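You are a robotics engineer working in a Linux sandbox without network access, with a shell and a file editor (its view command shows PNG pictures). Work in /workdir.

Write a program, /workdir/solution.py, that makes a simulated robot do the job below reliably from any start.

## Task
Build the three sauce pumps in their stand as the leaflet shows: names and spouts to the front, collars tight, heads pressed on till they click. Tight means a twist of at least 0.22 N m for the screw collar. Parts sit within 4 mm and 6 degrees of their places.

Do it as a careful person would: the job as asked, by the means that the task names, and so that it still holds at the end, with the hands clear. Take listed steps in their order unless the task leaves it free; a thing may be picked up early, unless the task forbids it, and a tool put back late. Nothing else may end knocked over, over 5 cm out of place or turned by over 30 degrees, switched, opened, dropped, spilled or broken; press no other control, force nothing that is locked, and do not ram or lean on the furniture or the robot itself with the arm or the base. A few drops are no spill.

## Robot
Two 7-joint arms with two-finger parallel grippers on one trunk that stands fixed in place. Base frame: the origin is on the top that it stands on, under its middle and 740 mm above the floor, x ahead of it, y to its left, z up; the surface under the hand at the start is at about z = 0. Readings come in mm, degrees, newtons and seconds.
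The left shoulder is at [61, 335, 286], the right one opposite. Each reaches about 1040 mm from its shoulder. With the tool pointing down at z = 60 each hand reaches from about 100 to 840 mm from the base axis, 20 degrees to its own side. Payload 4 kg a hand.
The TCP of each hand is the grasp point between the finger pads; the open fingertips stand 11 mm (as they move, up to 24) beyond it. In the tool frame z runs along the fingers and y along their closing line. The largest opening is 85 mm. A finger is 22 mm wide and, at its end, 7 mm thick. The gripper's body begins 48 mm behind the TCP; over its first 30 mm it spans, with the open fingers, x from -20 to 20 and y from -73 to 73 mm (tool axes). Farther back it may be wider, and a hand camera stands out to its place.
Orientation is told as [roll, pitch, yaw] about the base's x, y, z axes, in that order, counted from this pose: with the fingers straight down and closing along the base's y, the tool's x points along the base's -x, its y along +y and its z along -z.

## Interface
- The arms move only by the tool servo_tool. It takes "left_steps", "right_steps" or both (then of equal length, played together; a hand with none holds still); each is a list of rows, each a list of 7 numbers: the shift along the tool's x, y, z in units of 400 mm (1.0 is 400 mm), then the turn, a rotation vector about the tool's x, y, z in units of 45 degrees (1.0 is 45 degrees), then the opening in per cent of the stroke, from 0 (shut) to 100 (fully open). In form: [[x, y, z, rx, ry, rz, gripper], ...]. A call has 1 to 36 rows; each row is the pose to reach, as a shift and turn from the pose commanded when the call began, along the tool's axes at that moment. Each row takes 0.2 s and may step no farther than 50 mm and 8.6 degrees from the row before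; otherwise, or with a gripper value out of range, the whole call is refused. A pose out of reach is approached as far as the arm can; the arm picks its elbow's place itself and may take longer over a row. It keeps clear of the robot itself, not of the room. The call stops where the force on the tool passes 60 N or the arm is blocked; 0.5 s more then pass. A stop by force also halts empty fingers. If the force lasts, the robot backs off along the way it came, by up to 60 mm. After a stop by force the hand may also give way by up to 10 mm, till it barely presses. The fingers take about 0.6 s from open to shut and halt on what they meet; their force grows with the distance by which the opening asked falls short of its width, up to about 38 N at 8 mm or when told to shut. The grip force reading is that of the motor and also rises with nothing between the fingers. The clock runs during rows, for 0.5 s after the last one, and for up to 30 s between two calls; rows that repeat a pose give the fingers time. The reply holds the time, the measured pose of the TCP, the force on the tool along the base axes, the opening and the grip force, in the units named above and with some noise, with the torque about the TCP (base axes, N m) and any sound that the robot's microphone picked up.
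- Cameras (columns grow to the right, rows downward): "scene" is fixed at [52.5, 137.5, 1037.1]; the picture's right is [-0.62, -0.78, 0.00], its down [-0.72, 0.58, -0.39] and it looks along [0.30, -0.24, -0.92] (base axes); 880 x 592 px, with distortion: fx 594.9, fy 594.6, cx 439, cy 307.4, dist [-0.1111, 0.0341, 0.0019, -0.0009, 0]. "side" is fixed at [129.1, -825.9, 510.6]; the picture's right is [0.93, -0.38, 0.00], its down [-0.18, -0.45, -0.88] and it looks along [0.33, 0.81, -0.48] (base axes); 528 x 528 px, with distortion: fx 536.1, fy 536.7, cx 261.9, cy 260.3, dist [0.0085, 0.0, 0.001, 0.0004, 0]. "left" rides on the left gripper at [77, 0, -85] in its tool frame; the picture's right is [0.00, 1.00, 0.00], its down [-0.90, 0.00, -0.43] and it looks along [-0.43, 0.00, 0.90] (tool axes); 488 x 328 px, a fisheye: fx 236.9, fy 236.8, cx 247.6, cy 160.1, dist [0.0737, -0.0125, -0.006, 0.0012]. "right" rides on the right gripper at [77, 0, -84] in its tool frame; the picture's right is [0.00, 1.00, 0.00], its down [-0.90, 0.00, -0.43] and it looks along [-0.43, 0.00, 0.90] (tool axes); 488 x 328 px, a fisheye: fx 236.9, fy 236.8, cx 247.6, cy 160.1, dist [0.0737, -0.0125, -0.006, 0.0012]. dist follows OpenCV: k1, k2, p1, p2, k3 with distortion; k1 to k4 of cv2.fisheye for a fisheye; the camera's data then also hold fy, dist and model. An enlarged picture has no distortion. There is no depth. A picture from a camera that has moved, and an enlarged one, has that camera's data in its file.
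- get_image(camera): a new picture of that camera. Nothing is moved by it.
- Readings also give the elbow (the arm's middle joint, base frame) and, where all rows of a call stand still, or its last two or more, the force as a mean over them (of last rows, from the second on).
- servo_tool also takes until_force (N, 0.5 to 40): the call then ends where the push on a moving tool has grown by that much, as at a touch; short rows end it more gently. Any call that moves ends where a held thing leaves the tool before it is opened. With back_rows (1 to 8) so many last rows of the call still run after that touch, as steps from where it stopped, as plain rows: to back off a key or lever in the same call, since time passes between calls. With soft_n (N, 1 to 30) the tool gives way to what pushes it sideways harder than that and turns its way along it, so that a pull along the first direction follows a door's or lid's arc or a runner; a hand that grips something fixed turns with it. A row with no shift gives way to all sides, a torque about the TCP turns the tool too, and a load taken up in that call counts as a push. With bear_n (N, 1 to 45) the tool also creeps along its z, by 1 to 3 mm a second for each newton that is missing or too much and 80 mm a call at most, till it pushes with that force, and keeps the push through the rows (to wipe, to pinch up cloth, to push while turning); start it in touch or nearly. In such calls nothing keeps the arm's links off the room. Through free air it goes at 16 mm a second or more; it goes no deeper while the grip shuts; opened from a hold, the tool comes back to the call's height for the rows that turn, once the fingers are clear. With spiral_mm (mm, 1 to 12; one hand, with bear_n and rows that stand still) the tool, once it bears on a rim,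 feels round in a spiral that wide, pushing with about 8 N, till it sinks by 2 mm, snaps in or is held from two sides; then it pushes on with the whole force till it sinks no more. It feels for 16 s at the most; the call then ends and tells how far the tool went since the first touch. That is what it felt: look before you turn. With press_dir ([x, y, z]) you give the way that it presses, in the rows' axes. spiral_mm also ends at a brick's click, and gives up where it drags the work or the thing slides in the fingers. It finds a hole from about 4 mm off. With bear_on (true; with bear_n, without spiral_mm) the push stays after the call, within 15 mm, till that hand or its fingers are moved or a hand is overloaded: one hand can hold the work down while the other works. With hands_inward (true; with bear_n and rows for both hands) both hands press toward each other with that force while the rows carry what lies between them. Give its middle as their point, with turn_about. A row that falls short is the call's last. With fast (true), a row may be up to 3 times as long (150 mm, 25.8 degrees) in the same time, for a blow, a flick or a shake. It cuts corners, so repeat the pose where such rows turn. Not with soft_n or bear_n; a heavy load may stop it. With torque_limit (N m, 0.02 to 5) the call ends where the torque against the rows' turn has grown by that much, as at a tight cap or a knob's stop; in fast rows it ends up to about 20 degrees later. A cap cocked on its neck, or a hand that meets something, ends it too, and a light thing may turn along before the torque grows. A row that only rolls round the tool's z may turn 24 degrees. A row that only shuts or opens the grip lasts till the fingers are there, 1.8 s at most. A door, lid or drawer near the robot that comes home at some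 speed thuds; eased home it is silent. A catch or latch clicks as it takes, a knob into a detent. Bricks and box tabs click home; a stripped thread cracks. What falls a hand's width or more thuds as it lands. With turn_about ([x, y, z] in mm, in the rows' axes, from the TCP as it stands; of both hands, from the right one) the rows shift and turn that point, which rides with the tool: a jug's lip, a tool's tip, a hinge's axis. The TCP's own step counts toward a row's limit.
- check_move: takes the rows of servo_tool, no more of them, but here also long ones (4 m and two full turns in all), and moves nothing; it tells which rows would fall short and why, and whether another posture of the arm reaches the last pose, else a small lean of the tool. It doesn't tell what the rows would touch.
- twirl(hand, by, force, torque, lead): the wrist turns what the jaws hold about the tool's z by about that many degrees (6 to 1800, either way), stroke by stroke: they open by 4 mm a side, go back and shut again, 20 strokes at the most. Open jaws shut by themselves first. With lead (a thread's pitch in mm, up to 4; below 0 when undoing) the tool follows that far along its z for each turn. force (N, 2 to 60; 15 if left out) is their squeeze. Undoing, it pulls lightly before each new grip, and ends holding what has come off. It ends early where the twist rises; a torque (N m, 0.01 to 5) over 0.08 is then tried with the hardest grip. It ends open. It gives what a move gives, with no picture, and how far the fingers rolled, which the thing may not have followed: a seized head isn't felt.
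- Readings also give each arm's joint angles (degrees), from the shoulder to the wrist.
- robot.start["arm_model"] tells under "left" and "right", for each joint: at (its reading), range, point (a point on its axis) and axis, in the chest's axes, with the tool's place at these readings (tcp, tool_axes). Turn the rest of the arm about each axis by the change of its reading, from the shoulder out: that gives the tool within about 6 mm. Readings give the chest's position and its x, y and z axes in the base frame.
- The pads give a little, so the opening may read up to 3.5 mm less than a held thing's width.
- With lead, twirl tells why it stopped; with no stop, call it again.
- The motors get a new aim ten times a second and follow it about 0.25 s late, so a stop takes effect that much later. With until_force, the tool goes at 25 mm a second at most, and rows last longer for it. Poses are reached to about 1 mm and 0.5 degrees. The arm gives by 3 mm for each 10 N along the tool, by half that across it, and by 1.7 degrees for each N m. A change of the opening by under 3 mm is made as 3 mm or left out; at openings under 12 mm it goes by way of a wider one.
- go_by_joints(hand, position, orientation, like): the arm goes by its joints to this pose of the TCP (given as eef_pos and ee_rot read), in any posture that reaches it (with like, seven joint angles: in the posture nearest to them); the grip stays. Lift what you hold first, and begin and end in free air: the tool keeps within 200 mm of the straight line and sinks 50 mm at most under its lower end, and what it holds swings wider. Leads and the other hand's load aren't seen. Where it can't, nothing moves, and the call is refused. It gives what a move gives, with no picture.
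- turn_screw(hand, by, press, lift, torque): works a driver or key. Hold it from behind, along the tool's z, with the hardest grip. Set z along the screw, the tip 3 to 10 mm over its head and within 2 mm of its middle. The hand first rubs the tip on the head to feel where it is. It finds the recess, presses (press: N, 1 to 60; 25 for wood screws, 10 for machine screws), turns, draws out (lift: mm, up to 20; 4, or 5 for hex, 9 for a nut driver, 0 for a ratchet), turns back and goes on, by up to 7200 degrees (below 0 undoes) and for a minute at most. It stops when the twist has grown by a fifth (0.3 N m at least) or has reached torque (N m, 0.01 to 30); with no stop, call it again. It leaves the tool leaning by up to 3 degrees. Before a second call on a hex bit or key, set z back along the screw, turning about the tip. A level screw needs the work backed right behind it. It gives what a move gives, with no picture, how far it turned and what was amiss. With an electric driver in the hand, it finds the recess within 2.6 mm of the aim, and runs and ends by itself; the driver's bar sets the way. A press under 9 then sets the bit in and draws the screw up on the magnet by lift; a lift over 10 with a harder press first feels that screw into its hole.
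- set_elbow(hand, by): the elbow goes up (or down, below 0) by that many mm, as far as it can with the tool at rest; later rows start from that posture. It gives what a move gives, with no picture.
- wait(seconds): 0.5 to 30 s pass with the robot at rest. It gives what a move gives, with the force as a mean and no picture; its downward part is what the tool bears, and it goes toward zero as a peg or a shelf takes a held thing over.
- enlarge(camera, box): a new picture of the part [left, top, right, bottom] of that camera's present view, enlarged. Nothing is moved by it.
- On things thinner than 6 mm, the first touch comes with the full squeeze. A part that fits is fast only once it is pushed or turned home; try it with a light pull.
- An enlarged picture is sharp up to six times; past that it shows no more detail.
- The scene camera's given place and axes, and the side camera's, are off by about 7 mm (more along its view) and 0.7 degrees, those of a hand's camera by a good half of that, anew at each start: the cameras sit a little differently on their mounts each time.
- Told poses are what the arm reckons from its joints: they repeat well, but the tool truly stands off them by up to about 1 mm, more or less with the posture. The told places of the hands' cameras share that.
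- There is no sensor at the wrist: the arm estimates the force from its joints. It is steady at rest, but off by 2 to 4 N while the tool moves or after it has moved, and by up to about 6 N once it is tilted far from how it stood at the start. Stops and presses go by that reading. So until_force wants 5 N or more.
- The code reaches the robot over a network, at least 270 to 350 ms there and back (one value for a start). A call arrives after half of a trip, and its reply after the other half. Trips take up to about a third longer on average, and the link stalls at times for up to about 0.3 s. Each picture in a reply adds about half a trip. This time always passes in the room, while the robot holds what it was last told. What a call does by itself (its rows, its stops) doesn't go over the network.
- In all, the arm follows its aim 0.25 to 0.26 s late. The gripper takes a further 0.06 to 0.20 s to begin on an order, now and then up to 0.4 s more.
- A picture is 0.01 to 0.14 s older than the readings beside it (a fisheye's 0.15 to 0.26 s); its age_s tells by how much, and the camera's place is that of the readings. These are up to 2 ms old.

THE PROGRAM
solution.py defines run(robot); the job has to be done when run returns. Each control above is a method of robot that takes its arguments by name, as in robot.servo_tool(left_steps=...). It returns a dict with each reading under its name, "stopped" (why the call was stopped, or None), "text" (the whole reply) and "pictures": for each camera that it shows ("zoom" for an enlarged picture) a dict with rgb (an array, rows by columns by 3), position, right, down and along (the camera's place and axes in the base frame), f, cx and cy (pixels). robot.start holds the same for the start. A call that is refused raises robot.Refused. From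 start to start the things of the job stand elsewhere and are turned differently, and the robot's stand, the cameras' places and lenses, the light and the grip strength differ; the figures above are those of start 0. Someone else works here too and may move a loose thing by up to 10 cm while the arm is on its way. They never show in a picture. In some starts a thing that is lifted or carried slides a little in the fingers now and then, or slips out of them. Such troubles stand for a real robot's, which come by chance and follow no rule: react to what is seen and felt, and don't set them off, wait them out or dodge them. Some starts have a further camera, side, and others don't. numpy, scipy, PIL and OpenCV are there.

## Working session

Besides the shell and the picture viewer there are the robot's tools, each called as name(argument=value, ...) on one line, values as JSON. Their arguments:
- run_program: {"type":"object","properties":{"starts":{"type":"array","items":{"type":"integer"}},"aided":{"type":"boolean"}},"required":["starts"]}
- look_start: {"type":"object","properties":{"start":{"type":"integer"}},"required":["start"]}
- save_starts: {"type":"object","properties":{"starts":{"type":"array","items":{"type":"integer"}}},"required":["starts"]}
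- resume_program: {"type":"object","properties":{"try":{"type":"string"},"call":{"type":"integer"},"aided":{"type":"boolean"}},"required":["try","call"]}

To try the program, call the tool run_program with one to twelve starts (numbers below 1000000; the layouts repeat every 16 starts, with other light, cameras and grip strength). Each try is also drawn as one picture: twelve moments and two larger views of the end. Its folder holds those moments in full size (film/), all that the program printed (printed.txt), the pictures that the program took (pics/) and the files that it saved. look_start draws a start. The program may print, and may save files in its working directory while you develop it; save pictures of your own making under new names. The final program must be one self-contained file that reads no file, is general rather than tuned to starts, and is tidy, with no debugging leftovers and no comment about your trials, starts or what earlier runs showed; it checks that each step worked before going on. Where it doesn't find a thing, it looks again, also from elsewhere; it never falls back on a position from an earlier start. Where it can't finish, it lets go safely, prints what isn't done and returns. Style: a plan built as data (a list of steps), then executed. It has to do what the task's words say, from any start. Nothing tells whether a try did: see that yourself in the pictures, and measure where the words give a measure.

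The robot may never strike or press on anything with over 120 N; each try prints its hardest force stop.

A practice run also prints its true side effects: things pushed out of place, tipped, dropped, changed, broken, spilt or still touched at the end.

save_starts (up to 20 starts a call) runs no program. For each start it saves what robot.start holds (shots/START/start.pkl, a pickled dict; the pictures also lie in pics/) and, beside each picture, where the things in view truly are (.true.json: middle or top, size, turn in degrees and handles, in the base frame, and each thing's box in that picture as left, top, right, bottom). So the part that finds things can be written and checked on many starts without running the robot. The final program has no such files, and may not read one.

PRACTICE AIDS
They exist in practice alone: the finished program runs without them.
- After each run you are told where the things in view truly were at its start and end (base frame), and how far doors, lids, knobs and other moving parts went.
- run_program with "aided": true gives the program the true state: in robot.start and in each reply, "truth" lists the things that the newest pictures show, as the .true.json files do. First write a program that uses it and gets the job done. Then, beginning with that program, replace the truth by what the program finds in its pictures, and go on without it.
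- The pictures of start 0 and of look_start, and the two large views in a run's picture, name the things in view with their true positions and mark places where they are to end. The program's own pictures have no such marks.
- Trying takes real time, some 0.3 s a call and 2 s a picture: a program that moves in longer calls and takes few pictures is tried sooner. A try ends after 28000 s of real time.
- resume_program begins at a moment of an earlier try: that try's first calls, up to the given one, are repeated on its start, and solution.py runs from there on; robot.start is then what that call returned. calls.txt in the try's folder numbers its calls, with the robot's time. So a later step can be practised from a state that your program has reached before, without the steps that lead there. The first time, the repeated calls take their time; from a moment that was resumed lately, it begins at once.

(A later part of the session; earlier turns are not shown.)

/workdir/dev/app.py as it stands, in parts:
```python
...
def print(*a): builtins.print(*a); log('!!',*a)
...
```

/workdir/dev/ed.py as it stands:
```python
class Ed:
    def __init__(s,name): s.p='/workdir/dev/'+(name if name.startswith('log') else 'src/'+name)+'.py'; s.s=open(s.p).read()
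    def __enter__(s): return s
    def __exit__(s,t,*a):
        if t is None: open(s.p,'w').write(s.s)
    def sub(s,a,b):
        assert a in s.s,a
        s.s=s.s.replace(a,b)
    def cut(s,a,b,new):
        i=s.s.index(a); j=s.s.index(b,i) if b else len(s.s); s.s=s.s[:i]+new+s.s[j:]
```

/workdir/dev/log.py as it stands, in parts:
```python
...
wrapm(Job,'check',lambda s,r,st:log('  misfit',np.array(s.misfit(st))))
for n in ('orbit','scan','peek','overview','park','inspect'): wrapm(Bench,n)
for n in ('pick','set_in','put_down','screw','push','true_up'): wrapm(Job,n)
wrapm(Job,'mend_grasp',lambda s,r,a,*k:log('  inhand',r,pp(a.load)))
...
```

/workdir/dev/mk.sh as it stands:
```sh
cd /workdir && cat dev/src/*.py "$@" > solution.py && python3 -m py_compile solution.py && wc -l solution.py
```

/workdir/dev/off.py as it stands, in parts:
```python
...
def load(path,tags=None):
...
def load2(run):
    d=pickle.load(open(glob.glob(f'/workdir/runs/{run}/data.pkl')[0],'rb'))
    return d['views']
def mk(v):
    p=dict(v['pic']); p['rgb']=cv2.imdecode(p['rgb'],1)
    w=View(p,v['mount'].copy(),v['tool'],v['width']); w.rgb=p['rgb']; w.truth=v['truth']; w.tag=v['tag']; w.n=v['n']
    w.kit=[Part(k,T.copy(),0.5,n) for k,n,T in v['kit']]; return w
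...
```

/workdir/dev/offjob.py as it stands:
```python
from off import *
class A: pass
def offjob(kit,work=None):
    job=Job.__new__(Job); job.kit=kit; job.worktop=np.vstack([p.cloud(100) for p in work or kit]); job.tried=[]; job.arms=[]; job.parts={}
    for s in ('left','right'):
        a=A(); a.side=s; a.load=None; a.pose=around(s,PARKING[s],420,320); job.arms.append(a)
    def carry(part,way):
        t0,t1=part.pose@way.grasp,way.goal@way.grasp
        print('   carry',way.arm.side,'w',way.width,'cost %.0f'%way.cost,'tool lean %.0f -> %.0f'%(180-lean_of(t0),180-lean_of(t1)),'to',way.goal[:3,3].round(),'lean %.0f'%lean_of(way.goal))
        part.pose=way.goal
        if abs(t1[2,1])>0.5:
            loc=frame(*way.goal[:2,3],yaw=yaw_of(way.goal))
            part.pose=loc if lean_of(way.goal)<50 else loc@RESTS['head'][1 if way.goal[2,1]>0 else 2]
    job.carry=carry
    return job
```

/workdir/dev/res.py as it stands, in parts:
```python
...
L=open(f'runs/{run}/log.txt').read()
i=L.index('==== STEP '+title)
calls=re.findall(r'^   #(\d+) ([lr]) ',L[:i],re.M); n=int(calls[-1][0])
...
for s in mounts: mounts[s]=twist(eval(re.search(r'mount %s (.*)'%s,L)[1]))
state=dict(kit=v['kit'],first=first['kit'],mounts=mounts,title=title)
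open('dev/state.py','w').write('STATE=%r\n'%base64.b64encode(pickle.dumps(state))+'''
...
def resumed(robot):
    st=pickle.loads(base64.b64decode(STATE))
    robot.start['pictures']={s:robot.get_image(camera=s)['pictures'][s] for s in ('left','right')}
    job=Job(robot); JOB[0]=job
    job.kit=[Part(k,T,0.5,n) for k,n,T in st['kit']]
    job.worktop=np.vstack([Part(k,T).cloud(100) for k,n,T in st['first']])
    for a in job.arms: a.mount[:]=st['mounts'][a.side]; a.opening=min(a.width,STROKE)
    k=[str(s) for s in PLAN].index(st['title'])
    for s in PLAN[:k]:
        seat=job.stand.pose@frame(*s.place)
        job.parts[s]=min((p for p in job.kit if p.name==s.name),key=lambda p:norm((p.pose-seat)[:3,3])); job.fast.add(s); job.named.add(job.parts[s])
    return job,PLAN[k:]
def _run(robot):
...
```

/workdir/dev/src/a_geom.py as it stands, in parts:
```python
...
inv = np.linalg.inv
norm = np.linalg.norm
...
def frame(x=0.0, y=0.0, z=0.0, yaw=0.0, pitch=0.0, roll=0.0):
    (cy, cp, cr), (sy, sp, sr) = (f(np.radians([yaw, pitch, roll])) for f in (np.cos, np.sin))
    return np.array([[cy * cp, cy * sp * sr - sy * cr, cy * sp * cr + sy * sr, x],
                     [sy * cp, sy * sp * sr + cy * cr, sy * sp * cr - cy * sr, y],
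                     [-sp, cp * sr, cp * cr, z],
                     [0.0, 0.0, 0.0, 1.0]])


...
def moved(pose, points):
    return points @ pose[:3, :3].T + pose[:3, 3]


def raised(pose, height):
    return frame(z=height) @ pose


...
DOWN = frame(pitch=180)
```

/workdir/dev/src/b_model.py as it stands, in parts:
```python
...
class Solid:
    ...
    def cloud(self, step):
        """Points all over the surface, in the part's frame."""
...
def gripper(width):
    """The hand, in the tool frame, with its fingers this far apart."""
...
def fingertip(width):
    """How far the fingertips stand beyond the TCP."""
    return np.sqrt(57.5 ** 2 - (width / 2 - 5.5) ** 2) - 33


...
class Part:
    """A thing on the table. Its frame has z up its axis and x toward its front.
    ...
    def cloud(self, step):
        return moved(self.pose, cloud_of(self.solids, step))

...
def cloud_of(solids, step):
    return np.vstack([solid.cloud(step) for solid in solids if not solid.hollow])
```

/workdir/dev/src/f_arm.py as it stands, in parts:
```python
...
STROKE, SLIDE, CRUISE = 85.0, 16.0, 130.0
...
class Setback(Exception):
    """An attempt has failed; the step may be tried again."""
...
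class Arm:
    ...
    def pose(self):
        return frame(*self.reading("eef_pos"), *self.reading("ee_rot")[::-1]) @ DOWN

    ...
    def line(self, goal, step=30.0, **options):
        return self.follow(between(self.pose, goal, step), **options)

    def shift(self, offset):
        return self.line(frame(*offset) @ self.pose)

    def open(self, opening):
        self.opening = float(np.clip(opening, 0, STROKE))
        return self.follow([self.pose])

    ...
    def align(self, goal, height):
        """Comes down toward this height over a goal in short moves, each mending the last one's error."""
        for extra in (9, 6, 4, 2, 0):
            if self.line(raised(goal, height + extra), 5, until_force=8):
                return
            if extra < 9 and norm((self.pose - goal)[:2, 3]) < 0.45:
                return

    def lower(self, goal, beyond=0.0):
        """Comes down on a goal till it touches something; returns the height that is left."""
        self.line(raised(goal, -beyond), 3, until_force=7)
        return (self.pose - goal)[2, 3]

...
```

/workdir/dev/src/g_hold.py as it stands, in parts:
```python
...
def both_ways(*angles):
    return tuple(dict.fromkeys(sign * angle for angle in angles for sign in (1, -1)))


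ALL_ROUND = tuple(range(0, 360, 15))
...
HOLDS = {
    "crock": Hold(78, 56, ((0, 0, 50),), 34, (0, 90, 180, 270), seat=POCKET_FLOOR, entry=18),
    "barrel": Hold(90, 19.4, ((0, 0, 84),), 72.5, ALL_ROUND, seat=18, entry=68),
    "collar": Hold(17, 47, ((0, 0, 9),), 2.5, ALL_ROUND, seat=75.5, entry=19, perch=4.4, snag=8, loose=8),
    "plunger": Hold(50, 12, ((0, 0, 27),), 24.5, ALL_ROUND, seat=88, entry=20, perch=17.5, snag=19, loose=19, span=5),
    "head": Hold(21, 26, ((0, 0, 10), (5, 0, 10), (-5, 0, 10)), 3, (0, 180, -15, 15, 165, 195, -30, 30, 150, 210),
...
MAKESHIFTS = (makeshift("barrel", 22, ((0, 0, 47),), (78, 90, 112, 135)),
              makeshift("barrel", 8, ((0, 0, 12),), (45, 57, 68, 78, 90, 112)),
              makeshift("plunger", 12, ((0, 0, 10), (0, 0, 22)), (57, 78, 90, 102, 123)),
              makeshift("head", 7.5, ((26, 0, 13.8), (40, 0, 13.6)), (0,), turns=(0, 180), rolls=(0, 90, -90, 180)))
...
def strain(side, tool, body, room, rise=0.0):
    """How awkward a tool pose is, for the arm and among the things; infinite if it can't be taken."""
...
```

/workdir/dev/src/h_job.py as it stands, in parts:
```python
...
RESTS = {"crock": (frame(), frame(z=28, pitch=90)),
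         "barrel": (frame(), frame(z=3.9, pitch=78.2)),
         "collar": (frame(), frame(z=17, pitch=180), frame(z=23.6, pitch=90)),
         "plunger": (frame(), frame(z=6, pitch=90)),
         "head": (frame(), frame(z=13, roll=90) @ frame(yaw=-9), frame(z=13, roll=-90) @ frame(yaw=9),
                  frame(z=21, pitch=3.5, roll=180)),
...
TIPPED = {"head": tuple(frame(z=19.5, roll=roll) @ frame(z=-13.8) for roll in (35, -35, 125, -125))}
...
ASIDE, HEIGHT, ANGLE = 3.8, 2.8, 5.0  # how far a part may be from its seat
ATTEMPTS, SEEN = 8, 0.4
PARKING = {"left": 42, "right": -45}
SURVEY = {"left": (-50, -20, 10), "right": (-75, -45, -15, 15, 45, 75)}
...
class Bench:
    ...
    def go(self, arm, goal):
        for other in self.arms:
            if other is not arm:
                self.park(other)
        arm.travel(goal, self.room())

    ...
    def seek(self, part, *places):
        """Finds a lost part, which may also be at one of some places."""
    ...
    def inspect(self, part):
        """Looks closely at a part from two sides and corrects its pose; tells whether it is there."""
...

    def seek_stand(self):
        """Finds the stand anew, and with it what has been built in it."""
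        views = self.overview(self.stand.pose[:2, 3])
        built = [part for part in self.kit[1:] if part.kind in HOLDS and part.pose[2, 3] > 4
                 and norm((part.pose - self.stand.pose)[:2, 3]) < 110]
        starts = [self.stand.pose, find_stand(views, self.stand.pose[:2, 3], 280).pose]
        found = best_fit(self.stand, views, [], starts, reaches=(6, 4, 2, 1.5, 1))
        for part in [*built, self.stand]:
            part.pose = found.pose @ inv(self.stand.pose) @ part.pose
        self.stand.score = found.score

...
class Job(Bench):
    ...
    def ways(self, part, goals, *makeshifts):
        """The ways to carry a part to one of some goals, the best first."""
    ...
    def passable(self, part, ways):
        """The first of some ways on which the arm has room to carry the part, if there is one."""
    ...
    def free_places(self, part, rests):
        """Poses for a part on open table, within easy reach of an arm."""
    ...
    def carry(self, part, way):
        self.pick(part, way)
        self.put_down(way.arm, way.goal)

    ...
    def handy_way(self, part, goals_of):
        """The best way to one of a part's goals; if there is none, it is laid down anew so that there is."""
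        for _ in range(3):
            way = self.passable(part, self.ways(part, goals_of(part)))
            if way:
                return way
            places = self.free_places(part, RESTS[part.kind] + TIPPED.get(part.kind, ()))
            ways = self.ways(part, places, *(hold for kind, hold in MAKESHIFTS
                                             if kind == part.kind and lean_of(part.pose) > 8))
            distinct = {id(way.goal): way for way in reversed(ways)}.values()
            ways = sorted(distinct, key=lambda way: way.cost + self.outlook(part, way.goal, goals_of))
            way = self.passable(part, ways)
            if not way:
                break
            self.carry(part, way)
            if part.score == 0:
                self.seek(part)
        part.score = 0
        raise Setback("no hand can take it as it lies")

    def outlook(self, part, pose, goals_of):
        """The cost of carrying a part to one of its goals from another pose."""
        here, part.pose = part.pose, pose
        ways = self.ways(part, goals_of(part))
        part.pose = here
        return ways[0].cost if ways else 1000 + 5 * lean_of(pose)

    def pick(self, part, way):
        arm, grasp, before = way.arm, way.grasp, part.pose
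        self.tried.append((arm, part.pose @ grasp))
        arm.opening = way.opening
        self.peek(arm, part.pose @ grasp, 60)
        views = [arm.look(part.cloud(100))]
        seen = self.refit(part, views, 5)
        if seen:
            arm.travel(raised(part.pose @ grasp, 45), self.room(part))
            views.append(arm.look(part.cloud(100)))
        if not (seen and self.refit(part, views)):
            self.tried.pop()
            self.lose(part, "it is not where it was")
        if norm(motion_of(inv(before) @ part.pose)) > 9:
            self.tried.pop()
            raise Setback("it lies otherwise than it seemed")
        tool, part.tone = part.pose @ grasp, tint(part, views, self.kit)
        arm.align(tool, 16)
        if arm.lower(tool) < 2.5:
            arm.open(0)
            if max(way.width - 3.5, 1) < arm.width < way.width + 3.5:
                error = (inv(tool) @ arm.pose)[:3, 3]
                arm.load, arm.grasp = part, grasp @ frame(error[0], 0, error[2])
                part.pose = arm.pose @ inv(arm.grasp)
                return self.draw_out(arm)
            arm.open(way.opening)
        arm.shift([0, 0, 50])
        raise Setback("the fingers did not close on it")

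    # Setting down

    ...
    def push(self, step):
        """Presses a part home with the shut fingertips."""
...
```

View /workdir/dev/o.png

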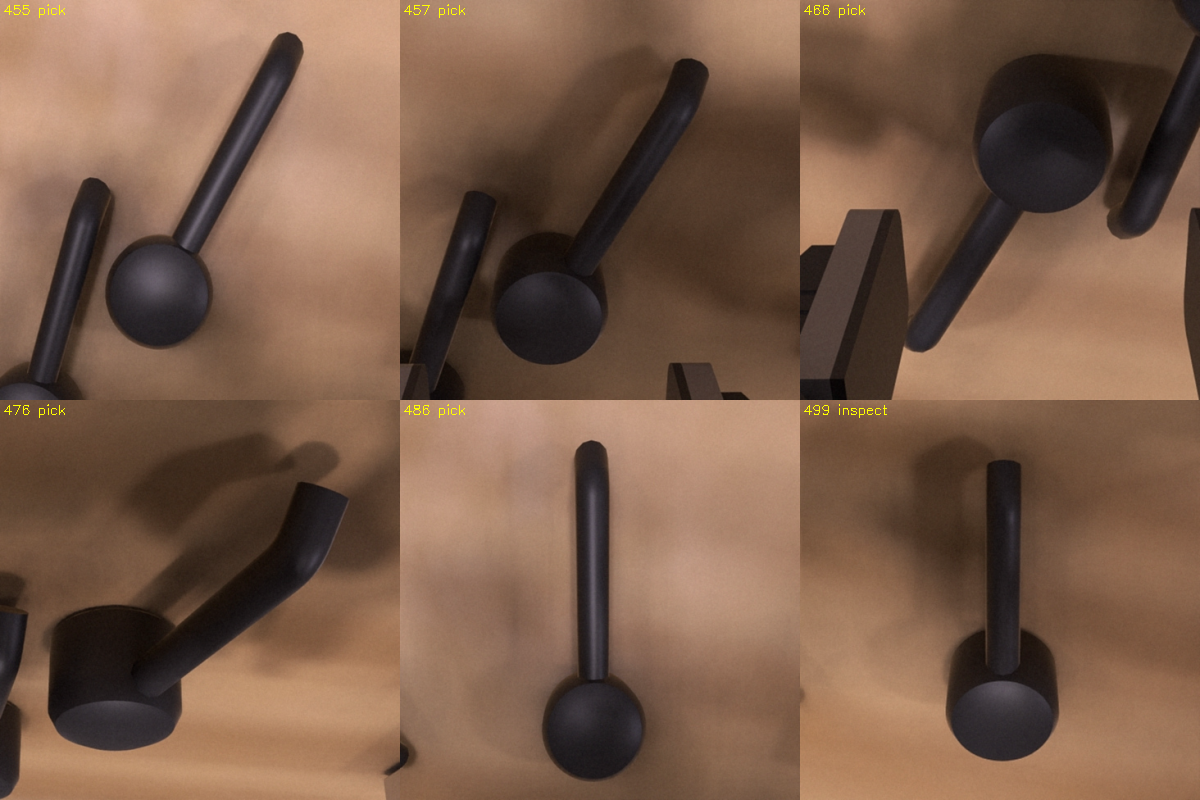

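```bash
cd /workdir && cat dev/t55.py; python - <<'E'
import pickle
for r in pickle.load(open('dev/hem.pkl','rb')): print(r[0],r[1],r[3],r[2][r[3]][0],r[2][r[3]][2][:3,3].round())
E
cat dev/src/c_seek.py; sed -n 1,75p dev/src/b_model.py; cat dev/x3.py
```

```text
from offjob import *
import re
CASES=[]
for run,title in (('021_start85','mustard barrel'),('021_start95','mustard barrel'),('021_start95','chili head'),('021_start73','steak head'),('021_start73','mustard plunger'),('021_start91','mustard barrel')):
    L=open(f'../runs/{run}/log.txt').read(); i=L.index('!! %s: no hand'%title)
    n=int(re.findall(r'picture (\d+)',L[i:])[0]); vs=load2(run); w=mk(vs[n]); 
    pos=np.array(re.findall(r'seek \w+ \[(.*?)\]',L[:i])[-1].split(),float)
    part=min(w.kit,key=lambda p:norm(p.pose[:3,3]-pos)); first=mk([v for v in vs if not v['tag'].startswith('survey')][0]).kit
    CASES.append((run,title,w.kit,w.kit.index(part),first))
pickle.dump([(r,t,[(p.kind,p.name,p.pose) for p in k],i,[(p.kind,p.name,p.pose) for p in f]) for r,t,k,i,f in CASES],open('hem.pkl','wb'))
ims=[]
for run,title,kit,i,first in CASES:
    room=Room([p for p in kit if p is not kit[i]],np.vstack([p.cloud(100) for p in first]))
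    im=cv2.applyColorMap(np.uint8(np.clip(room.heights[0]*2+40*(room.heights[0]>0),0,255)),cv2.COLORMAP_BONE); im[room.beyond>0,0]=90
    im[room.cells(kit[i].cloud(1))]=(0,0,255)
    x,y=room.cells(kit[i].cloud(100).mean(0)); im=im[x-80:x+80,y-80:y+80][::-1,::-1]
    im=cv2.resize(im,(400,400),interpolation=cv2.INTER_NEAREST); cv2.putText(im,run[4:]+' '+title,(3,14),0,0.5,(0,255,255),1); ims.append(im); print(run,pp(kit[i]))
mont(ims,'o.png',3,400)
021_start85 mustard barrel 12 barrel [ 375. -245.    4.]
021_start95 mustard barrel 12 barrel [ 418. -281.   23.]
021_start95 chili head 15 head [ 478. -200.   21.]
021_start73 steak head 15 head [ 482. -634.   13.]
021_start73 mustard plunger 19 plunger [ 360. -751.    6.]
021_start91 mustard barrel 12 barrel [ 585. -341.    3.]


class Sweep:
    """Edge directions in level planes over a square of the table, merged from several views."""

    def __init__(self, views, centre, half, cell):
        self.views, self.cell, self.planes = views, cell, {}
        self.corner, self.size = np.asarray(centre[:2]) - half, cv2.getOptimalDFTSize(int(2 * half / cell))

    def plane(self, z):
        """The spectrum of the edge directions at one height, as complex numbers of double angle."""
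        if z not in self.planes:
            total, weights = np.zeros((self.size,) * 2, np.complex64), np.zeros((self.size,) * 2, np.float32)
            grid = np.array([[self.cell, 0, self.corner[0]], [0, self.cell, self.corner[1]], [0, 0, z], [0, 0, 1]])
            for view in self.views:
                warp = np.c_[np.diag([view.f, view.f, 0])[:, :2], [*view.centre, 1]] @ inv(view.pose)[:3] @ grid
                level = lambda image, size: cv2.warpPerspective(
                    image, warp, size, flags=cv2.INTER_LINEAR | cv2.WARP_INVERSE_MAP)
                depth = np.float32(warp[2, 2] + warp[2, 0] * np.arange(self.size)
                                   + warp[2, 1] * np.arange(self.size)[:, None])
                valid = cv2.erode(level(view.clear(), depth.shape), None, iterations=2) * (depth > 40) * (depth < 900)
                x, y, width, height = cv2.boundingRect(valid)
                if min(width, height) < 5:
                    continue
                cut = np.s_[y:y + height, x:x + width]
                pixels = view.f * self.cell / np.maximum(depth[cut], 40)
                blur = float(np.median(pixels)) / 2
                tones = cv2.GaussianBlur(view.packed, (0, 0), blur) if blur > 0.8 else view.packed
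                tones = level(tones, (x + width, y + height))[cut] / View.STEPS
                slope = cv2.Sobel(tones, -1, 1, 0, scale=1 / 8) + 1j * cv2.Sobel(tones, -1, 0, 1, scale=1 / 8)
                energy = (np.abs(slope) ** 2).sum(2)
                weight = valid[cut] * np.minimum(pixels, 1.5) ** 2
                total[cut] += weight * (slope ** 2).sum(2) / (
                    (energy + cv2.dilate(energy, None)) / 2 + 9 * view.noise ** 2 * np.minimum(pixels, 2) ** 2)
                weights[cut] += weight
            self.planes[z] = fft.fft2(total / (weights + 0.1))
        return self.planes[z]

    def search(self, kind, rest, count):
        """The likeliest poses of a part that lies as `rest` does, anywhere and at any yaw."""
        eye, model = moved(inv(rest), np.array([1, 2, 3000.0])), Part(kind, rest)
        found = [solid.edges(eye, self.cell) for solid in model.solids if solid.drawn]
        points, tangents = (np.vstack(column) for column in zip(*found))
        seen = ~np.any([solid.hides(points, eye) for solid in model.solids if not solid.hollow], axis=0)
        points, tangents = moved(rest, points[seen]), tangents[seen] @ rest[:3, :3].T
        spots, lines = points @ [1, 1j, 0] / self.cell, -(tangents @ [1, 1j, 0]) ** 2
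        levels = np.rint(points[:, 2] / 3).astype(int) * 3
        period = SYMMETRY[kind] if abs(rest[2, 2]) > 0.99 else 360
        yaws = np.linspace(0, period, int(np.radians(period) * np.abs(spots).max() / 2.5) + 1, endpoint=False)
        best, best_yaw = np.full((self.size,) * 2, -1.0), np.zeros((self.size,) * 2)
        for yaw in yaws:
            turn, spectrum = np.exp(1j * np.radians(yaw)), 0
            for z in np.unique(levels):
                stencil, at = np.zeros((self.size,) * 2, np.complex64), spots[levels == z] * turn
                cells = tuple(np.rint([at.imag, at.real]).astype(int) % self.size)
                np.add.at(stencil, cells, lines[levels == z] * turn ** 2)
                spectrum = spectrum + self.plane(z) * fft.fft2(stencil).conj()
            score = fft.ifft2(spectrum).real / len(points)
            best_yaw[score > best], best = yaw, np.maximum(best, score)
        rows, columns = np.nonzero(best == cv2.dilate(best, None, iterations=int(10 / self.cell)))
        order = np.argsort(-best[rows, columns])[:count]
        return [Part(kind, frame(*(self.corner + self.cell * np.array([column, row])), yaw=best_yaw[row, column])
                     @ rest, best[row, column]) for row, column in zip(rows[order], columns[order])]


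def tint(part, views, parts=()):
    """A part's median brightness, redness and blueness, less those of the table round it."""
    surface = part.cloud(3 * step_for(part))
    middle = surface.mean(0) * [1, 1, 0]
    spokes = surface * [1, 1, 0] - middle
    ground = middle + spokes + 25 * unit(spokes)
    tints, weights = [], []
    for view in views:
        own, around_it = (points[view.shows(points, {part, *parts})] for points in (surface, ground))
        if min(len(own), len(around_it)) > 5:
            tones = [np.median(view.tones(view.project(points))[:, 0], axis=0)
                     for points in (own, around_it)]
            tints.append(tones[0] - tones[1])
            weights.append(len(own) * view.f / norm(view.pose[:3, 3] - middle))
    return np.average(tints, axis=0, weights=weights) if tints else np.zeros(3)


# ---------------------------------------------------------------------------- part models

@dataclass(frozen=True)
class Solid:
    """An upright box with rounded corners, or a cylinder; a hollow one is only a rim at z1."""
    half_x: float
    half_y: float
    z0: float
    z1: float
    corner: float = 0.0
    fillet: float = 0.0
    place: tuple = ()
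    hollow: bool = False
    drawn: bool = True

    @lru_cache(None)
    def pose(self):
        return frame(*self.place)

    @lru_cache(None)
    def outline(self, step):
        """Points round the cross-section and their outward normals."""
        core = np.array([self.half_x - self.corner, self.half_y - self.corner, 0])
        points, normals = [], []
        for quarter in range(4):
            axes = frame(yaw=90 * quarter)[:3, :3]
            out, along = np.abs(axes.T @ core)[:2]
            count, arc = round(2 * along / step), round(1.57 * self.corner / min(step, 1.5))
            for s in (np.arange(count) + 0.5) / max(count, 1):
                points.append(axes @ [out + self.corner, along * (2 * s - 1), 0])
                normals.append(axes[:, 0])
            for s in (np.arange(arc) + 0.5) / max(arc, 1) * np.pi / 2:
                normals.append(axes @ [np.cos(s), np.sin(s), 0])
                points.append(axes @ [out, along, 0] + self.corner * normals[-1])
        return np.array(points), np.array(normals)

    def edges(self, eye, step):
        """Points and tangents of the edges that face an eye, both in the part's frame."""
        eye = moved(inv(self.pose()), eye)
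        outline, normals = self.outline(step)
        up = np.sign(self.z1 - self.z0)
        points, tangents = [], []
        for z, sign in ((self.z1, up),) if self.hollow else ((self.z1, up), (self.z0, -up)):
            core = outline - self.fillet * normals + [0, 0, z - sign * self.fillet]
            side, cap = ((eye - core) * normals).sum(1), (eye[2] - core[:, 2]) * sign
            seen = cap > 0 if self.hollow else (side * cap < 0) | ((cap > 0) & (self.fillet < 1.3))
            side, cap = np.where(side * cap < 0, np.abs([side, cap]), 1.0)
            bulge = unit(cap[:, None] * normals + side[:, None] * [0, 0, sign])
            points.append((core + self.fillet * bulge)[seen])
            tangents.append(np.cross([0, 0, 1], normals[seen]))
        heights = np.arange(self.z0 + self.fillet + 1, self.z1 - self.fillet - 1, step)
        for signs in () if self.hollow else itertools.product((1, -1), (1, -1), (0,)):
            core = np.multiply(signs, [self.half_x - self.corner, self.half_y - self.corner, 0])
            across = unit(np.cross([0, 0, 1], eye - core))
            if across[0] * across[1] * signs[0] * signs[1] > 0:
                points.append(core + self.corner * np.abs(across) * signs + np.outer(heights, [0, 0, 1]))
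                tangents.append(np.tile([0.0, 0, 1], (len(heights), 1)))
        return moved(self.pose(), np.vstack(points)), np.vstack(tangents) @ self.pose()[:3, :3].T

    def hides(self, points, eye):
        """Which points, in the part's frame, have this solid between them and the eye."""
        local = inv(self.pose())
        start = moved(local, points) - [0, 0, (self.z0 + self.z1) / 2]
        ray = (eye - points) @ local[:3, :3].T + 1e-9
        shrink = 0.3 + 0.4 * self.fillet
        half = np.array([self.half_x, self.half_y, (self.z1 - self.z0) / 2]) - shrink
        radius = np.hypot(self.half_x - self.corner, self.half_y - self.corner) + self.corner - shrink
        one, two = (-half - start) / ray, (half - start) / ray
        length = (ray[:, :2] ** 2).sum(1)
        middle = -(start[:, :2] * ray[:, :2]).sum(1) / length
        chord = np.sqrt(np.maximum(middle ** 2 - ((start[:, :2] ** 2).sum(1) - radius ** 2) / length, 0))
        enter = np.maximum(np.minimum(one, two).max(1), middle - chord)
        leave = np.minimum(np.maximum(one, two).min(1), middle + chord)
DROPPED=set(); RNG=np.random.default_rng(); NOW=[None]; FAILED=set()
WANT={'mustard barrel','chili collar','mustard plunger','steak head','chili head'}
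_follow=Arm.follow
def follow(s,poses,**o):
    if s.load is not None and STACK[-2:]==['set_in','peek'] and len(poses)>6 and NOW[0] in WANT-DROPPED:
        DROPPED.add(NOW[0]); k=int(RNG.integers(2,len(poses)//2+1)); part=s.load
        _follow(s,poses[:k]); s.opening=s.width+4; s.load=None
        _follow(s,poses[k:k+3]); part.pose=s.pose@inv(s.grasp); part.score=0
        raise Setback('TEST DROP from %s'%part.pose[:3,3])
    return _follow(s,poses,**o)
Arm.follow=follow
_p2=Job.persist
def p2(s,title,*a):
    NOW[0]=str(title); pump=getattr(title,'pump','')
    if pump in FAILED and title.kind!='head': return True
    if pump in FAILED: return True
    if not _p2(s,title,*a): print('FAILED',title); FAILED.add(pump)
    return True
Job.persist=p2
```

```bash
cd /workdir && cat dev/src/a_geom.py; sed -n 75,200p dev/src/b_model.py
```

```text
"""Builds the three sauce pumps in their stand, as the leaflet shows.

The hand cameras survey the table and fit edge models of the parts to what they see. The
job is a list of steps, one for each part; a step looks again at its part and its place,
picks an arm and a grasp, sets the part in and checks the result by touch and by sight.
Lengths are in mm, angles in degrees, and poses are 4 x 4 matrices in the base frame.
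"""
import itertools
from contextlib import suppress
from dataclasses import dataclass, replace
from functools import lru_cache

import cv2
import numpy as np
from scipy import fft, ndimage
from scipy.spatial.transform import Rotation

inv = np.linalg.inv
norm = np.linalg.norm


# ------------------------------------------------------------------------------ geometry

def frame(x=0.0, y=0.0, z=0.0, yaw=0.0, pitch=0.0, roll=0.0):
    (cy, cp, cr), (sy, sp, sr) = (f(np.radians([yaw, pitch, roll])) for f in (np.cos, np.sin))
    return np.array([[cy * cp, cy * sp * sr - sy * cr, cy * sp * cr + sy * sr, x],
                     [sy * cp, sy * sp * sr + cy * cr, sy * sp * cr - cy * sr, y],
                     [-sp, cp * sr, cp * cr, z],
                     [0.0, 0.0, 0.0, 1.0]])


def twist(motion):
    """The pose made of a shift and a rotation vector."""
    pose = frame(*motion[:3])
    pose[:3, :3] = cv2.Rodrigues(np.radians(np.array(motion[3:], float)))[0]
    return pose


def motion_of(pose):
    return np.r_[pose[:3, 3], Rotation.from_matrix(pose[:3, :3]).as_rotvec(degrees=True)]


def moved(pose, points):
    return points @ pose[:3, :3].T + pose[:3, 3]


def raised(pose, height):
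    return frame(z=height) @ pose


def yaw_of(pose):
    return np.degrees(np.arctan2(pose[1, 0], pose[0, 0]))


def lean_of(pose):
    return np.degrees(np.arccos(np.clip(pose[2, 2], -1, 1)))


def wrap(angle):
    return (angle + 180) % 360 - 180


def unit(vectors):
    return vectors / np.maximum(norm(vectors, axis=-1, keepdims=True), 1e-9)


DOWN = frame(pitch=180)
        leave = np.minimum(np.maximum(one, two).min(1), middle + chord)
        return np.maximum(enter, 0) < np.minimum(leave, 1)

    @lru_cache(None)
    def cloud(self, step):
        """Points all over the surface, in the part's frame."""
        spread = lambda low, high: np.linspace(low, high, int((high - low) / step) + 2)
        xs, ys = spread(-self.half_x, self.half_x), spread(-self.half_y, self.half_y)
        grid = np.stack(np.meshgrid(xs, ys, spread(self.z0, self.z1), indexing="ij"), -1)
        shell = np.ones(grid.shape[:3], bool)
        shell[1:-1, 1:-1, 1:-1] = False
        points = grid[shell]
        core = np.array([self.half_x, self.half_y]) - self.corner
        inner = np.clip(points[:, :2], -core, core)
        outer = points[:, :2] - inner
        points[:, :2] = inner + unit(outer) * np.minimum(norm(outer, axis=1), self.corner)[:, None]
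        return moved(self.pose(), points)


def rod(radius, z0, z1, **options):
    return Solid(radius, radius, z0, z1, radius, **options)


def rim(radius, z, **options):
    return rod(radius, z - 1, z, hollow=True, **options)


def sheet(low, high, half_width, **options):
    """A rectangle on the leaflet, measured up its slope."""
    x, _, z = moved(frame(z=6, pitch=60.5), np.array([-(low + high) / 2, 0, 0]))
    return Solid((high - low) / 2, half_width, -2, 0, place=(x, 0, z, 0, 60.5), **options)


def gripper(width):
    """The hand, in the tool frame, with its fingers this far apart."""
    tip = fingertip(width)
    solids = [Solid(36, 44, -150, -72, 25), Solid(14, 14, -100, -70, place=(77, 0)),
              Solid(25, 16, -125, -92, place=(55, 0)), rod(48, -320, -150),
              Solid(25, 30, -190, -145, place=(65, 0)), Solid(20, 40, -80, -48)]
    for sign in (1, -1):
        span = lambda half_x, y0, y1, z0, z1: Solid(half_x, (y1 - y0) / 2, z0, z1,
                                                    place=(0, sign * (y0 + y1) / 2))
        knuckle = 64 + width / 9
        solids += [span(11, width / 2, width / 2 + 7, tip - 8, tip),
                   span(11, width / 2, width / 2 + 14, tip - 38, tip - 8),
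                   span(20, width / 2 + 2, width / 2 + 14, tip - 58, tip - 38),
                   span(14, width / 2 + 14, width / 2 + 31, tip - 58, tip - 42),
                   span(20, 10, max(40, width / 2 + 14), -85, tip - 58),
                   span(14, 10, (width / 2 + 31 + knuckle) / 2, tip - 70, tip - 58),
                   span(14, 10, knuckle, -85, tip - 70)]
    return tuple(solids)


def fingertip(width):
    """How far the fingertips stand beyond the TCP."""
    return np.sqrt(57.5 ** 2 - (width / 2 - 5.5) ** 2) - 33


PITCH, COLUMN = 88.0, 100.7
POCKET_X, POCKET_FLOOR = -26.3, 8.0
RECESS_X, RECESS_FLOOR = 39.3, 6.0

SHAPES = {
    "stand": (Solid(39.5, 135, 0, 26, place=(-26.5, 0)), Solid(26.5, 135, 0, 13, place=(39.5, 0)),
              Solid(20.5, 126.5, RECESS_FLOOR, 13, place=(RECESS_X, 0), hollow=True),
              *(Solid(29.3, 29.3, POCKET_FLOOR, 26, place=(POCKET_X, y), hollow=True)
                for y in (-PITCH, 0, PITCH))),
    "crock": (Solid(28, 28, 0, 62, 4, 4), rod(18.75, 60, 78, fillet=0.5), rim(16, 78)),
    "barrel": (rod(4, 0, 33), rod(11, 38, 59), rod(14.75, 63, 68, drawn=False), rod(18.2, 68, 70.2),
               rod(10.1, 70.2, 88.7), rim(9.2, 90), rim(7.5, 90), rim(6.45, 88.7)),
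    "collar": (rod(23.6, 0, 15.5), rim(22.1, 17), rim(11.25, 17), rod(20.3, 14, 0, hollow=True)),
    "plunger": (rod(6, 0, 42.1), rod(4, 42.1, 49), rim(3, 50)),
    "head": (rod(13, 0, 17), rim(11.5, 19.2), rod(3.75, 13, 52.9, place=(0, 0, 14.05, 0, 90.6)),
             rod(3.75, 0, 9.7, place=(52.9, 0, 12.5, 0, 140))),
    "pan": (Solid(18, 124, 0, 17, 4, 1.5), Solid(19, 125, 16.5, 18, 4), Solid(17, 123, 2, 18, 2, hollow=True)),
    "plunger rack": (Solid(16, 95, 0, 18),),
    "barrel rack": (Solid(23, 95, 0, 74), *(rim(16, 74, place=(0, y)) for y in (-66, 0, 66))),
    "leaflet": (sheet(0, 300, 210), sheet(8, 270, 201.5, hollow=True), sheet(94, 182, 201.5, hollow=True),
                sheet(94, 270, COLUMN, hollow=True)),
}
SHAPES["full rack"] = SHAPES["plunger rack"] + tuple(
    rod(radius, z0, z1, place=(0, y)) for y in (-66, 0, 66) for radius, z0, z1 in ((6, 18, 47), (4, 47, 55)))
SYMMETRY = {"stand": 360, "crock": 90, "barrel": 0, "collar": 0, "plunger": 0, "head": 360, "pan": 180,
            "plunger rack": 180, "full rack": 180, "barrel rack": 180}
ROUND = [kind for kind, period in SYMMETRY.items() if not period]


@dataclass(eq=False)
class Part:
    """A thing on the table. Its frame has z up its axis and x toward its front.

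    Its score is 0 while it is lost; misses are the poses at which it was looked for in vain.
    """
    kind: str
    pose: np.ndarray
    score: float = 0.0
    name: str = ""
    tone: tuple = (0.0, -0.25, 0.35)
    misses: tuple = ()

    @property
    def solids(self):
        return SHAPES[self.kind]

    def cloud(self, step):
        return moved(self.pose, cloud_of(self.solids, step))

    def share_in(self, other):
        """The share of this part's surface that lies within another part."""
        if other.kind == self.kind and norm((other.pose - self.pose)[:3, 3]) < 8:
            return 1.0
        points = moved(inv(other.pose), self.cloud(6))
        return np.any([solid.hides(points, points + 0.01) for solid in other.solids if not solid.hollow],
                      axis=0).mean()


@lru_cache(64)
def cloud_of(solids, step):
    return np.vstack([solid.cloud(step) for solid in solids if not solid.hollow])
```

```bash
cd /workdir && cat dev/offjob.py; cat dev/src/d_kin.py | sed -n 1,70p; cat > dev/t56.py <<'E'
from offjob import *
def pushes(self,part,L=60):
    room, hand, points, out = self.room(part), cloud_of(gripper(0), 10), part.cloud(5), []
    low = points[points[:, 2] < points[:,2].min()+15]
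    for heading in ALL_ROUND:
        axes = frame(*low.mean(0)[:2], yaw=heading)
        behind = moved(inv(axes), low)[:, 0].min() - 15
        space = sum(min(room.space(points + way * axes[:3, 0]).min(), 40) for way in (L/2, L))
        for arm, turn, lean in itertools.product(self.arms, (0, 90, 180, 270), (0, 25, -25)):
            tools = [axes @ frame(behind + way, 0, 3 + abs(lean) / 5, turn, lean) @ DOWN @ frame(z=-fingertip(0)) for way in (0, L/2+8, L+8)]
            cost = max(strain(arm.side, tool, hand, room, 70) for tool in tools) - space
            if space and cost<np.inf: out.append((round(cost),space,heading,arm.side,turn,lean,axes[:3,0]*L))
    return sorted(out,key=lambda o:o[0])
vs=load2('021_start73'); w=mk(vs[30])
for run,title,kit,i,first in pickle.load(open('hem.pkl','rb')):
    w.kit=[Part(k,T,0.5,n) for k,n,T in kit]; w.worktop=np.vstack([Part(k,T).cloud(100) for k,n,T in first]); part=w.kit[i]; w.tried=[]
    for a in w.arms: a.load=None
    def can():
        places=w.free_places(part,RESTS[part.kind]+TIPPED.get(part.kind,()))
        return len(w.ways(part,places,*(h for k,h in MAKESHIFTS if k==part.kind)))
    t=time.time(); P=pushes(w,part); print(run,title,'ways',can(),'pushes',len(P),[p[:6] for p in P[:2]],'%.1fs'%(time.time()-t))
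    if P:
        T=part.pose; part.pose=frame(*P[0][6])@T; print('   after push ways',can()); part.pose=T
    ap=lambda o: norm(o.cloud(8)[:,None,:2]-part.cloud(8)[:,:2],axis=2).min()
    near=[o for o in w.kit if o is not part and o.kind in HOLDS and o.pose[2,3]<25 and ap(o)<30]
    print('   near',[(o.kind,round(ap(o)),o.pose[2,3].round()) for o in near])
    w.kit=[o for o in w.kit if o not in near]; P=pushes(w,part); print('   without: ways',can(),'pushes',len(P),[p[:6] for p in P[:1]])
E
cd dev && OMP_NUM_THREADS=1 python t56.py
```

```text
from off import *
class A: pass
def offjob(kit,work=None):
    job=Job.__new__(Job); job.kit=kit; job.worktop=np.vstack([p.cloud(100) for p in work or kit]); job.tried=[]; job.arms=[]; job.parts={}
    for s in ('left','right'):
        a=A(); a.side=s; a.load=None; a.pose=around(s,PARKING[s],420,320); job.arms.append(a)
    def carry(part,way):
        t0,t1=part.pose@way.grasp,way.goal@way.grasp
        print('   carry',way.arm.side,'w',way.width,'cost %.0f'%way.cost,'tool lean %.0f -> %.0f'%(180-lean_of(t0),180-lean_of(t1)),'to',way.goal[:3,3].round(),'lean %.0f'%lean_of(way.goal))
        part.pose=way.goal
        if abs(t1[2,1])>0.5:
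            loc=frame(*way.goal[:2,3],yaw=yaw_of(way.goal))
            part.pose=loc if lean_of(way.goal)<50 else loc@RESTS['head'][1 if way.goal[2,1]>0 else 2]
    job.carry=carry
    return job


# ---------------------------------------------------------------------------- kinematics

SHOULDER = {"left": np.array([60.0, 330.0, 285.8]), "right": np.array([60.0, -330.0, 285.8])}
JOINT_SIGNS = {"left": np.array([-1, 1, 1, 1, 1, 1, 1]), "right": np.array([1, 1, -1, 1, -1, 1, -1])}
UPPER_ARM, FOREARM, HAND = 420.8, 314.4, 309.5
UPPER_ARM_LEAN = 12.0  # an upper arm that stands steeper than this tends to twist in long moves
JOINT_RANGE = np.array([[-150, 150], [-40, 110], [-90, 90], [14, 142], [-120, 120], [12, 113],
                        [-166, 166]])


def posture(side, poses):
    """Joint angles that reach tool poses with the elbow straight above the arm's line."""
    poses = np.reshape(poses, (-1, 4, 4))
    wrist = poses[:, :3, 3] - HAND * poses[:, :3, 2] - SHOULDER[side]
    reach = norm(wrist, axis=1)
    swing = np.arctan2(wrist[:, 1], wrist[:, 0])
    bend = np.arccos(np.clip((reach ** 2 - UPPER_ARM ** 2 - FOREARM ** 2)
                             / (2 * UPPER_ARM * FOREARM), -1, 1))
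    lift = np.arccos(wrist[:, 2] / reach) - np.arctan2(FOREARM * np.sin(bend),
                                                       UPPER_ARM + FOREARM * np.cos(bend))
    forearm = Rotation.from_euler("ZY", np.c_[swing, lift + bend]).as_matrix()
    hand = forearm.transpose(0, 2, 1) @ poses[:, :3, :3]
    return np.degrees(np.c_[swing, lift, 0 * lift, bend, np.arctan2(hand[:, 1, 2], hand[:, 0, 2]),
                            np.arccos(np.clip(hand[:, 2, 2], -1, 1)),
                            np.arctan2(-hand[:, 2, 1], hand[:, 2, 0])])


def ease(side, poses):
    """For each tool pose, how many degrees the tightest joint has to spare."""
    joints = posture(side, poses)
    return np.minimum(joints - JOINT_RANGE[:, 0], JOINT_RANGE[:, 1] - joints).min(axis=1)


def around(side, bearing, radius, height, turn=90):
    """A tool pose that points down, in polar coordinates about a shoulder."""
    return frame(*SHOULDER[side][:2], yaw=bearing) @ frame(radius, 0, height, turn) @ DOWN


def polar(side, pose):
    """A tool pose as bearing, radius, height, lean (two numbers) and unwrapped wrist roll."""
    x, y = pose[:2, 3] - SHOULDER[side][:2]
    bearing = np.degrees(np.arctan2(y, x))
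    local = frame(yaw=-bearing) @ pose
    lean = unit(np.cross([0, 0, -1], local[:3, 2])) * (180 - lean_of(local))
    roll = -yaw_of(twist([0, 0, 0, *-lean]) @ local @ DOWN) + 180
    wrist = posture(side, pose)[0, 6]
    return np.array([bearing, np.hypot(x, y), pose[2, 3], *lean[:2], wrist + wrap(roll - wrist)])


def from_polar(side, values):
    bearing, radius, height, lean_x, lean_y, roll = values
    return (frame(*SHOULDER[side][:2], yaw=bearing) @ twist([radius, 0, height, lean_x, lean_y, 0])
            @ frame(yaw=180 - roll) @ DOWN)


def between(start, goal, step=40.0, turn=7.5):
    """Poses along the straight line to a goal, without the start."""
    motion = motion_of(inv(start) @ goal)
    count = int(max(1, np.ceil(norm(motion[:3]) / step), np.ceil(norm(motion[3:]) / turn)))
    return [start @ twist(motion * (i + 1) / count) for i in range(count)]Traceback (most recent call last):
  File "/workdir/dev/t56.py", line 17, in <module>
    for a in w.arms: a.load=None
             ^^^^^^
AttributeError: 'View' object has no attribute 'arms'
```

```bash
cd /workdir/dev && sed -i "s/^vs=load2('021_start73'); w=mk(vs\[30\])/w=offjob([Part('stand',frame())])/" t56.py && OMP_NUM_THREADS=1 python t56.py
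```

```text
021_start85 mustard barrel ways 0 pushes 0 [] 1.2s
   near [('head', 0, np.float64(0.0))]
   without: ways 882 pushes 164 [(-75, 80, 165, 'left', 270, 25)]
021_start95 mustard barrel ways 0 pushes 0 [] 1.1s
   near [('head', 6, np.float64(0.0)), ('head', 0, np.float64(0.0)), ('plunger', 7, np.float64(5.0))]
   without: ways 151 pushes 5 [(2, np.float32(9.55), 135, 'right', 90, -25)]
021_start95 chili head ways 0 pushes 17 [(10, np.float32(31.3886), 135, 'left', 270, 25), (23, np.float32(18.3416), 150, 'left', 90, 0)] 1.1s
   after push ways 559
   near [('barrel', 3, np.float64(23.0))]
   without: ways 776 pushes 307 [(-75, 80, 180, 'left', 0, 25)]
021_start73 steak head ways 0 pushes 0 [] 0.8s
   near [('crock', 29, np.float64(8.0)), ('head', 16, np.float64(0.0))]
   without: ways 0 pushes 6 [(3, np.float32(19.1), 180, 'right', 270, 0)]
021_start73 mustard plunger ways 0 pushes 4 [(-22, np.float32(43.1716), 180, 'right', 90, -25), (-22, np.float32(43.1716), 180, 'right', 270, 25)] 0.9s
   after push ways 312
   near []
   without: ways 0 pushes 4 [(-22, np.float32(43.1716), 180, 'right', 90, -25)]
021_start91 mustard barrel ways 0 pushes 7 [(-41, np.float32(69.5886), 315, 'right', 90, 0), (-28, np.float32(53.480003), 300, 'right', 90, 0)] 1.0s
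   after push ways 27
   near []
   without: ways 0 pushes 7 [(-41, np.float32(69.5886), 315, 'right', 90, 0)]
```

```bash
cd /workdir && cat > /tmp/e.py <<'E'
import sys; sys.path.insert(0,'dev')
from ed import Ed
with Ed('h_job') as e:
    e.sub("""    def seek_stand(self):
""","""    def neighbours(self, part, reach):
        \"\"\"The other parts that lie loose on the table within some reach of a part.\"\"\"
        return [other for other in self.kit
                if other is not part and other.kind in HOLDS and other.cloud(8)[:, 2].min() < 3.5
                and norm(other.cloud(8)[:, None, :2] - part.cloud(8)[:, :2], axis=2).min() < reach]

    def take_stock(self, part):
        \"\"\"Looks whether the parts round one still lie as they did; tells whether any was found elsewhere.\"\"\"
        strays = [other for other in self.neighbours(part, 130) if not self.inspect(other)]
        for other in strays:
            other.score = 0
            with suppress(Setback):
                self.seek(other)
        return any(other.score for other in strays)

    def seek_stand(self):
""")
    e.sub("""        \"\"\"The best way to one of a part's goals; if there is none, it is laid down anew so that there is.\"\"\"
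        for _ in range(3):
""","""        \"\"\"The best way to one of a part's goals; if there is none, it is freed or laid down anew till there is.\"\"\"
        for _ in range(6):
""")
    e.sub("""            if not way:
                break
            self.carry(part, way)
            if part.score == 0:
                self.seek(part)
        part.score = 0
        raise Setback("no hand can take it as it lies")
""","""            if way:
                self.carry(part, way)
            elif not (self.take_stock(part) or self.clear_round(part)):
                self.nudge(part)
            if part.score == 0:
                self.seek(part)
        raise Setback("it does not come to lie handily")

    def clear_round(self, part):
        \"\"\"Carries off a part that crowds this one; tells whether there was one.\"\"\"
        for other in self.neighbours(part, 25):
            way = self.passable(other, self.ways(other, self.free_places(other, RESTS[other.kind])))
            if way:
                self.carry(other, way)
                return True
        return False

    def nudge(self, part):
        \"\"\"Slides a part that no hand can grip toward open table, with the shut fingertips.\"\"\"
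        before, after, hand = self.room(), self.room(part), cloud_of(gripper(0), 10)
        points, pushes, part.score = part.cloud(5), [], 0
        base = points[points[:, 2] < points[:, 2].min() + 15]
        for heading in ALL_ROUND:
            track = frame(*base.mean(0)[:2], yaw=heading)
            behind = moved(inv(track), base)[:, 0].min() - 15
            space = sum(min(after.space(points + way * track[:3, 0]).min(), 40) for way in (NUDGE / 2, NUDGE))
            for arm, turn, lean in itertools.product(self.arms, (0, 90, 180, 270), both_ways(0, 25)):
                tools = [track @ frame(behind + way, 0, 3 + abs(lean) / 5, turn, lean) @ DOWN @ frame(z=-fingertip(0))
                         for way in np.linspace(0, NUDGE + 8, 4)]
                cost = max(strain(arm.side, tool, hand, room, 70) for tool, room in zip(tools, [before] + [after] * 3))
                if space and cost < np.inf:
                    pushes.append((cost - space, arm, tools))
        if not pushes:
            raise Setback("no hand can take it as it lies")
        _, arm, tools = min(pushes, key=lambda push: push[0])
        arm.open(0)
        self.go(arm, raised(tools[0], 45))
        arm.align(tools[0], 20)
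        if arm.lower(tools[0]) < 2.5:
            arm.line(tools[-1], 5, until_force=10)
            part.pose = frame(*(arm.pose - tools[0])[:2, 3]) @ part.pose
        arm.shift([0, 0, 50])
        arm.opening = STROKE
""")
    e.sub("""        arm.shift([0, 0, 50])
        raise Setback("the fingers did not close on it")
""","""        arm.shift([0, 0, 50])
        self.take_stock(part)
        raise Setback("the fingers did not close on it")
""")
    e.sub("""ATTEMPTS, SEEN = 8, 0.4
""","""ATTEMPTS, SEEN, NUDGE = 8, 0.4, 60.0
""")
E
python /tmp/e.py && sed -i "s/for n in ('pick','set_in','put_down','screw','push','true_up')/for n in ('pick','set_in','put_down','screw','push','true_up','nudge','clear_round')/; s/for n in ('orbit','scan','peek','overview','park','inspect')/for n in ('orbit','scan','peek','overview','park','inspect','take_stock')/" dev/log.py && sh dev/mk.sh dev/log.py
for r in "021_start73" "021_start95" "021_start85"; do echo $r; grep -n "^!!\|==== STEP" runs/$r/log.txt | awk '!/STEP/ || /mustard barrel|steak head|mustard plunger|chili head/' | cut -c1-110| uniq -f1 -c | head -24; done
```

```text
1896 solution.py
021_start73
      1 318:==== STEP mustard barrel real 982
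      1 334:!! mustard barrel: TEST DROP from [ 312.1 -578.2   46.9]
      1 365:!! mustard barrel: the crock is not where it was
      1 474:!! chili collar: TEST DROP from [ 421.3 -267.8   48.2]
      1 680:==== STEP mustard plunger real 2385
      1 699:!! mustard plunger: TEST DROP from [ 362.3 -638.8   47.7]
      1 711:!! mustard plunger: no hand can take it as it lies
      1 729:!! mustard plunger: it is not where it was
      1 742:!! mustard plunger: no hand can take it as it lies
      1 763:!! mustard plunger: it is not where it was
      1 805:!! mustard plunger: it is nowhere to be seen
      1 854:!! mustard plunger: it is not where it was
      1 899:!! mustard plunger: no hand can take it as it lies
      1 900:!! FAILED mustard plunger
      1 901:==== STEP steak head real 3421
      1 920:!! steak head: TEST DROP from [ 483.8 -633.    92.7]
      7 934:!! steak head: no hand can take it as it lies
      1 1013:!! FAILED steak head
      1 1014:==== STEP chili head real 4408
      1 1033:!! chili head: TEST DROP from [ 408.7 -580.2   48.3]
      1 1128:!! All three pumps are built.
021_start95
      2 139:!! steak crock: it slipped from the fingers
      1 466:==== STEP mustard barrel real 1496
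      1 486:!! mustard barrel: TEST DROP from [ 421.2 -248.1  104.1]
      7 499:!! mustard barrel: no hand can take it as it lies
      1 578:!! FAILED mustard barrel
      1 632:!! chili collar: TEST DROP from [302.8 127.5  29.5]
      1 797:==== STEP steak head real 3184
      1 803:!! steak head: it is not where it was
      1 836:!! steak head: TEST DROP from [326.8  87.9  44.9]
      1 969:==== STEP chili head real 3912
      1 986:!! chili head: TEST DROP from [451.1 -75.9 116.4]
      7 999:!! chili head: no hand can take it as it lies
      1 1078:!! FAILED chili head
      1 1117:!! All three pumps are built.
021_start85
      1 222:!! mustard crock: the left arm finds no clear way
      1 256:!! mustard crock: its name can't be made out where it stood
      1 374:==== STEP mustard barrel real 1132
      1 392:!! mustard barrel: TEST DROP from [ 405.7 -216.4   48.2]
      7 405:!! mustard barrel: no hand can take it as it lies
      1 484:!! FAILED mustard barrel
      1 545:!! chili collar: TEST DROP from [293.8 145.3  30.4]
      1 711:==== STEP steak head real 2855
      1 729:!! steak head: TEST DROP from [374.6   9.   56.4]
      1 839:==== STEP chili head real 3391
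      8 841:!! chili head: no hand can take it as it lies
      1 933:!! FAILED chili head
      1 973:!! All three pumps are built.
```

```bash
cd /workdir && sed -e "s/^i=L.index('==== STEP '+title)/i=L.index('!! %s: TEST DROP'%title); drop=[float(x) for x in re.search(r'from \\\\[(.*?)\\\\]',L[i:])[1].split()]/" -e "s/title=title)/title=title,drop=drop)/" -e "s/    return job,PLAN\[k:\]/    job.parts[PLAN[k]]=p=min((p for p in job.kit if p.name==PLAN[k].name),key=lambda p:norm(p.pose[:3,3]-st['drop'])); p.score=0\n    return job,PLAN[k:k+1]/" dev/res.py > dev/res2.py && python dev/res2.py 021_start73 'mustard plunger'; grep -c . runs/021_start73/calls.txt; grep -n "TEST DROP" -B2 runs/021_start73/log.txt | sed -n 9,11p | cut -c1-120; grep -n "^ *49[0-9]\b\|^ *50[0-9]\b" runs/021_start73/calls.txt | head -3 | cut -c1-100
```

```text
1917 solution.py
resume 021_start73 call 501
843
474:!! chili collar: TEST DROP from [ 421.3 -267.8   48.2]
--
696-   #500 r set_in/peek servo 2  t 1287 [ 321.5 -701.7   97.7] [ 0.   0.4 88. ] F [ 0.9 -0.7 -0.8] w 12.0 q [-53  34  
490:490 1267.2 s enlarge
491:491 1270.8 s servo_tool
492:492 1271.2 s enlarge
```

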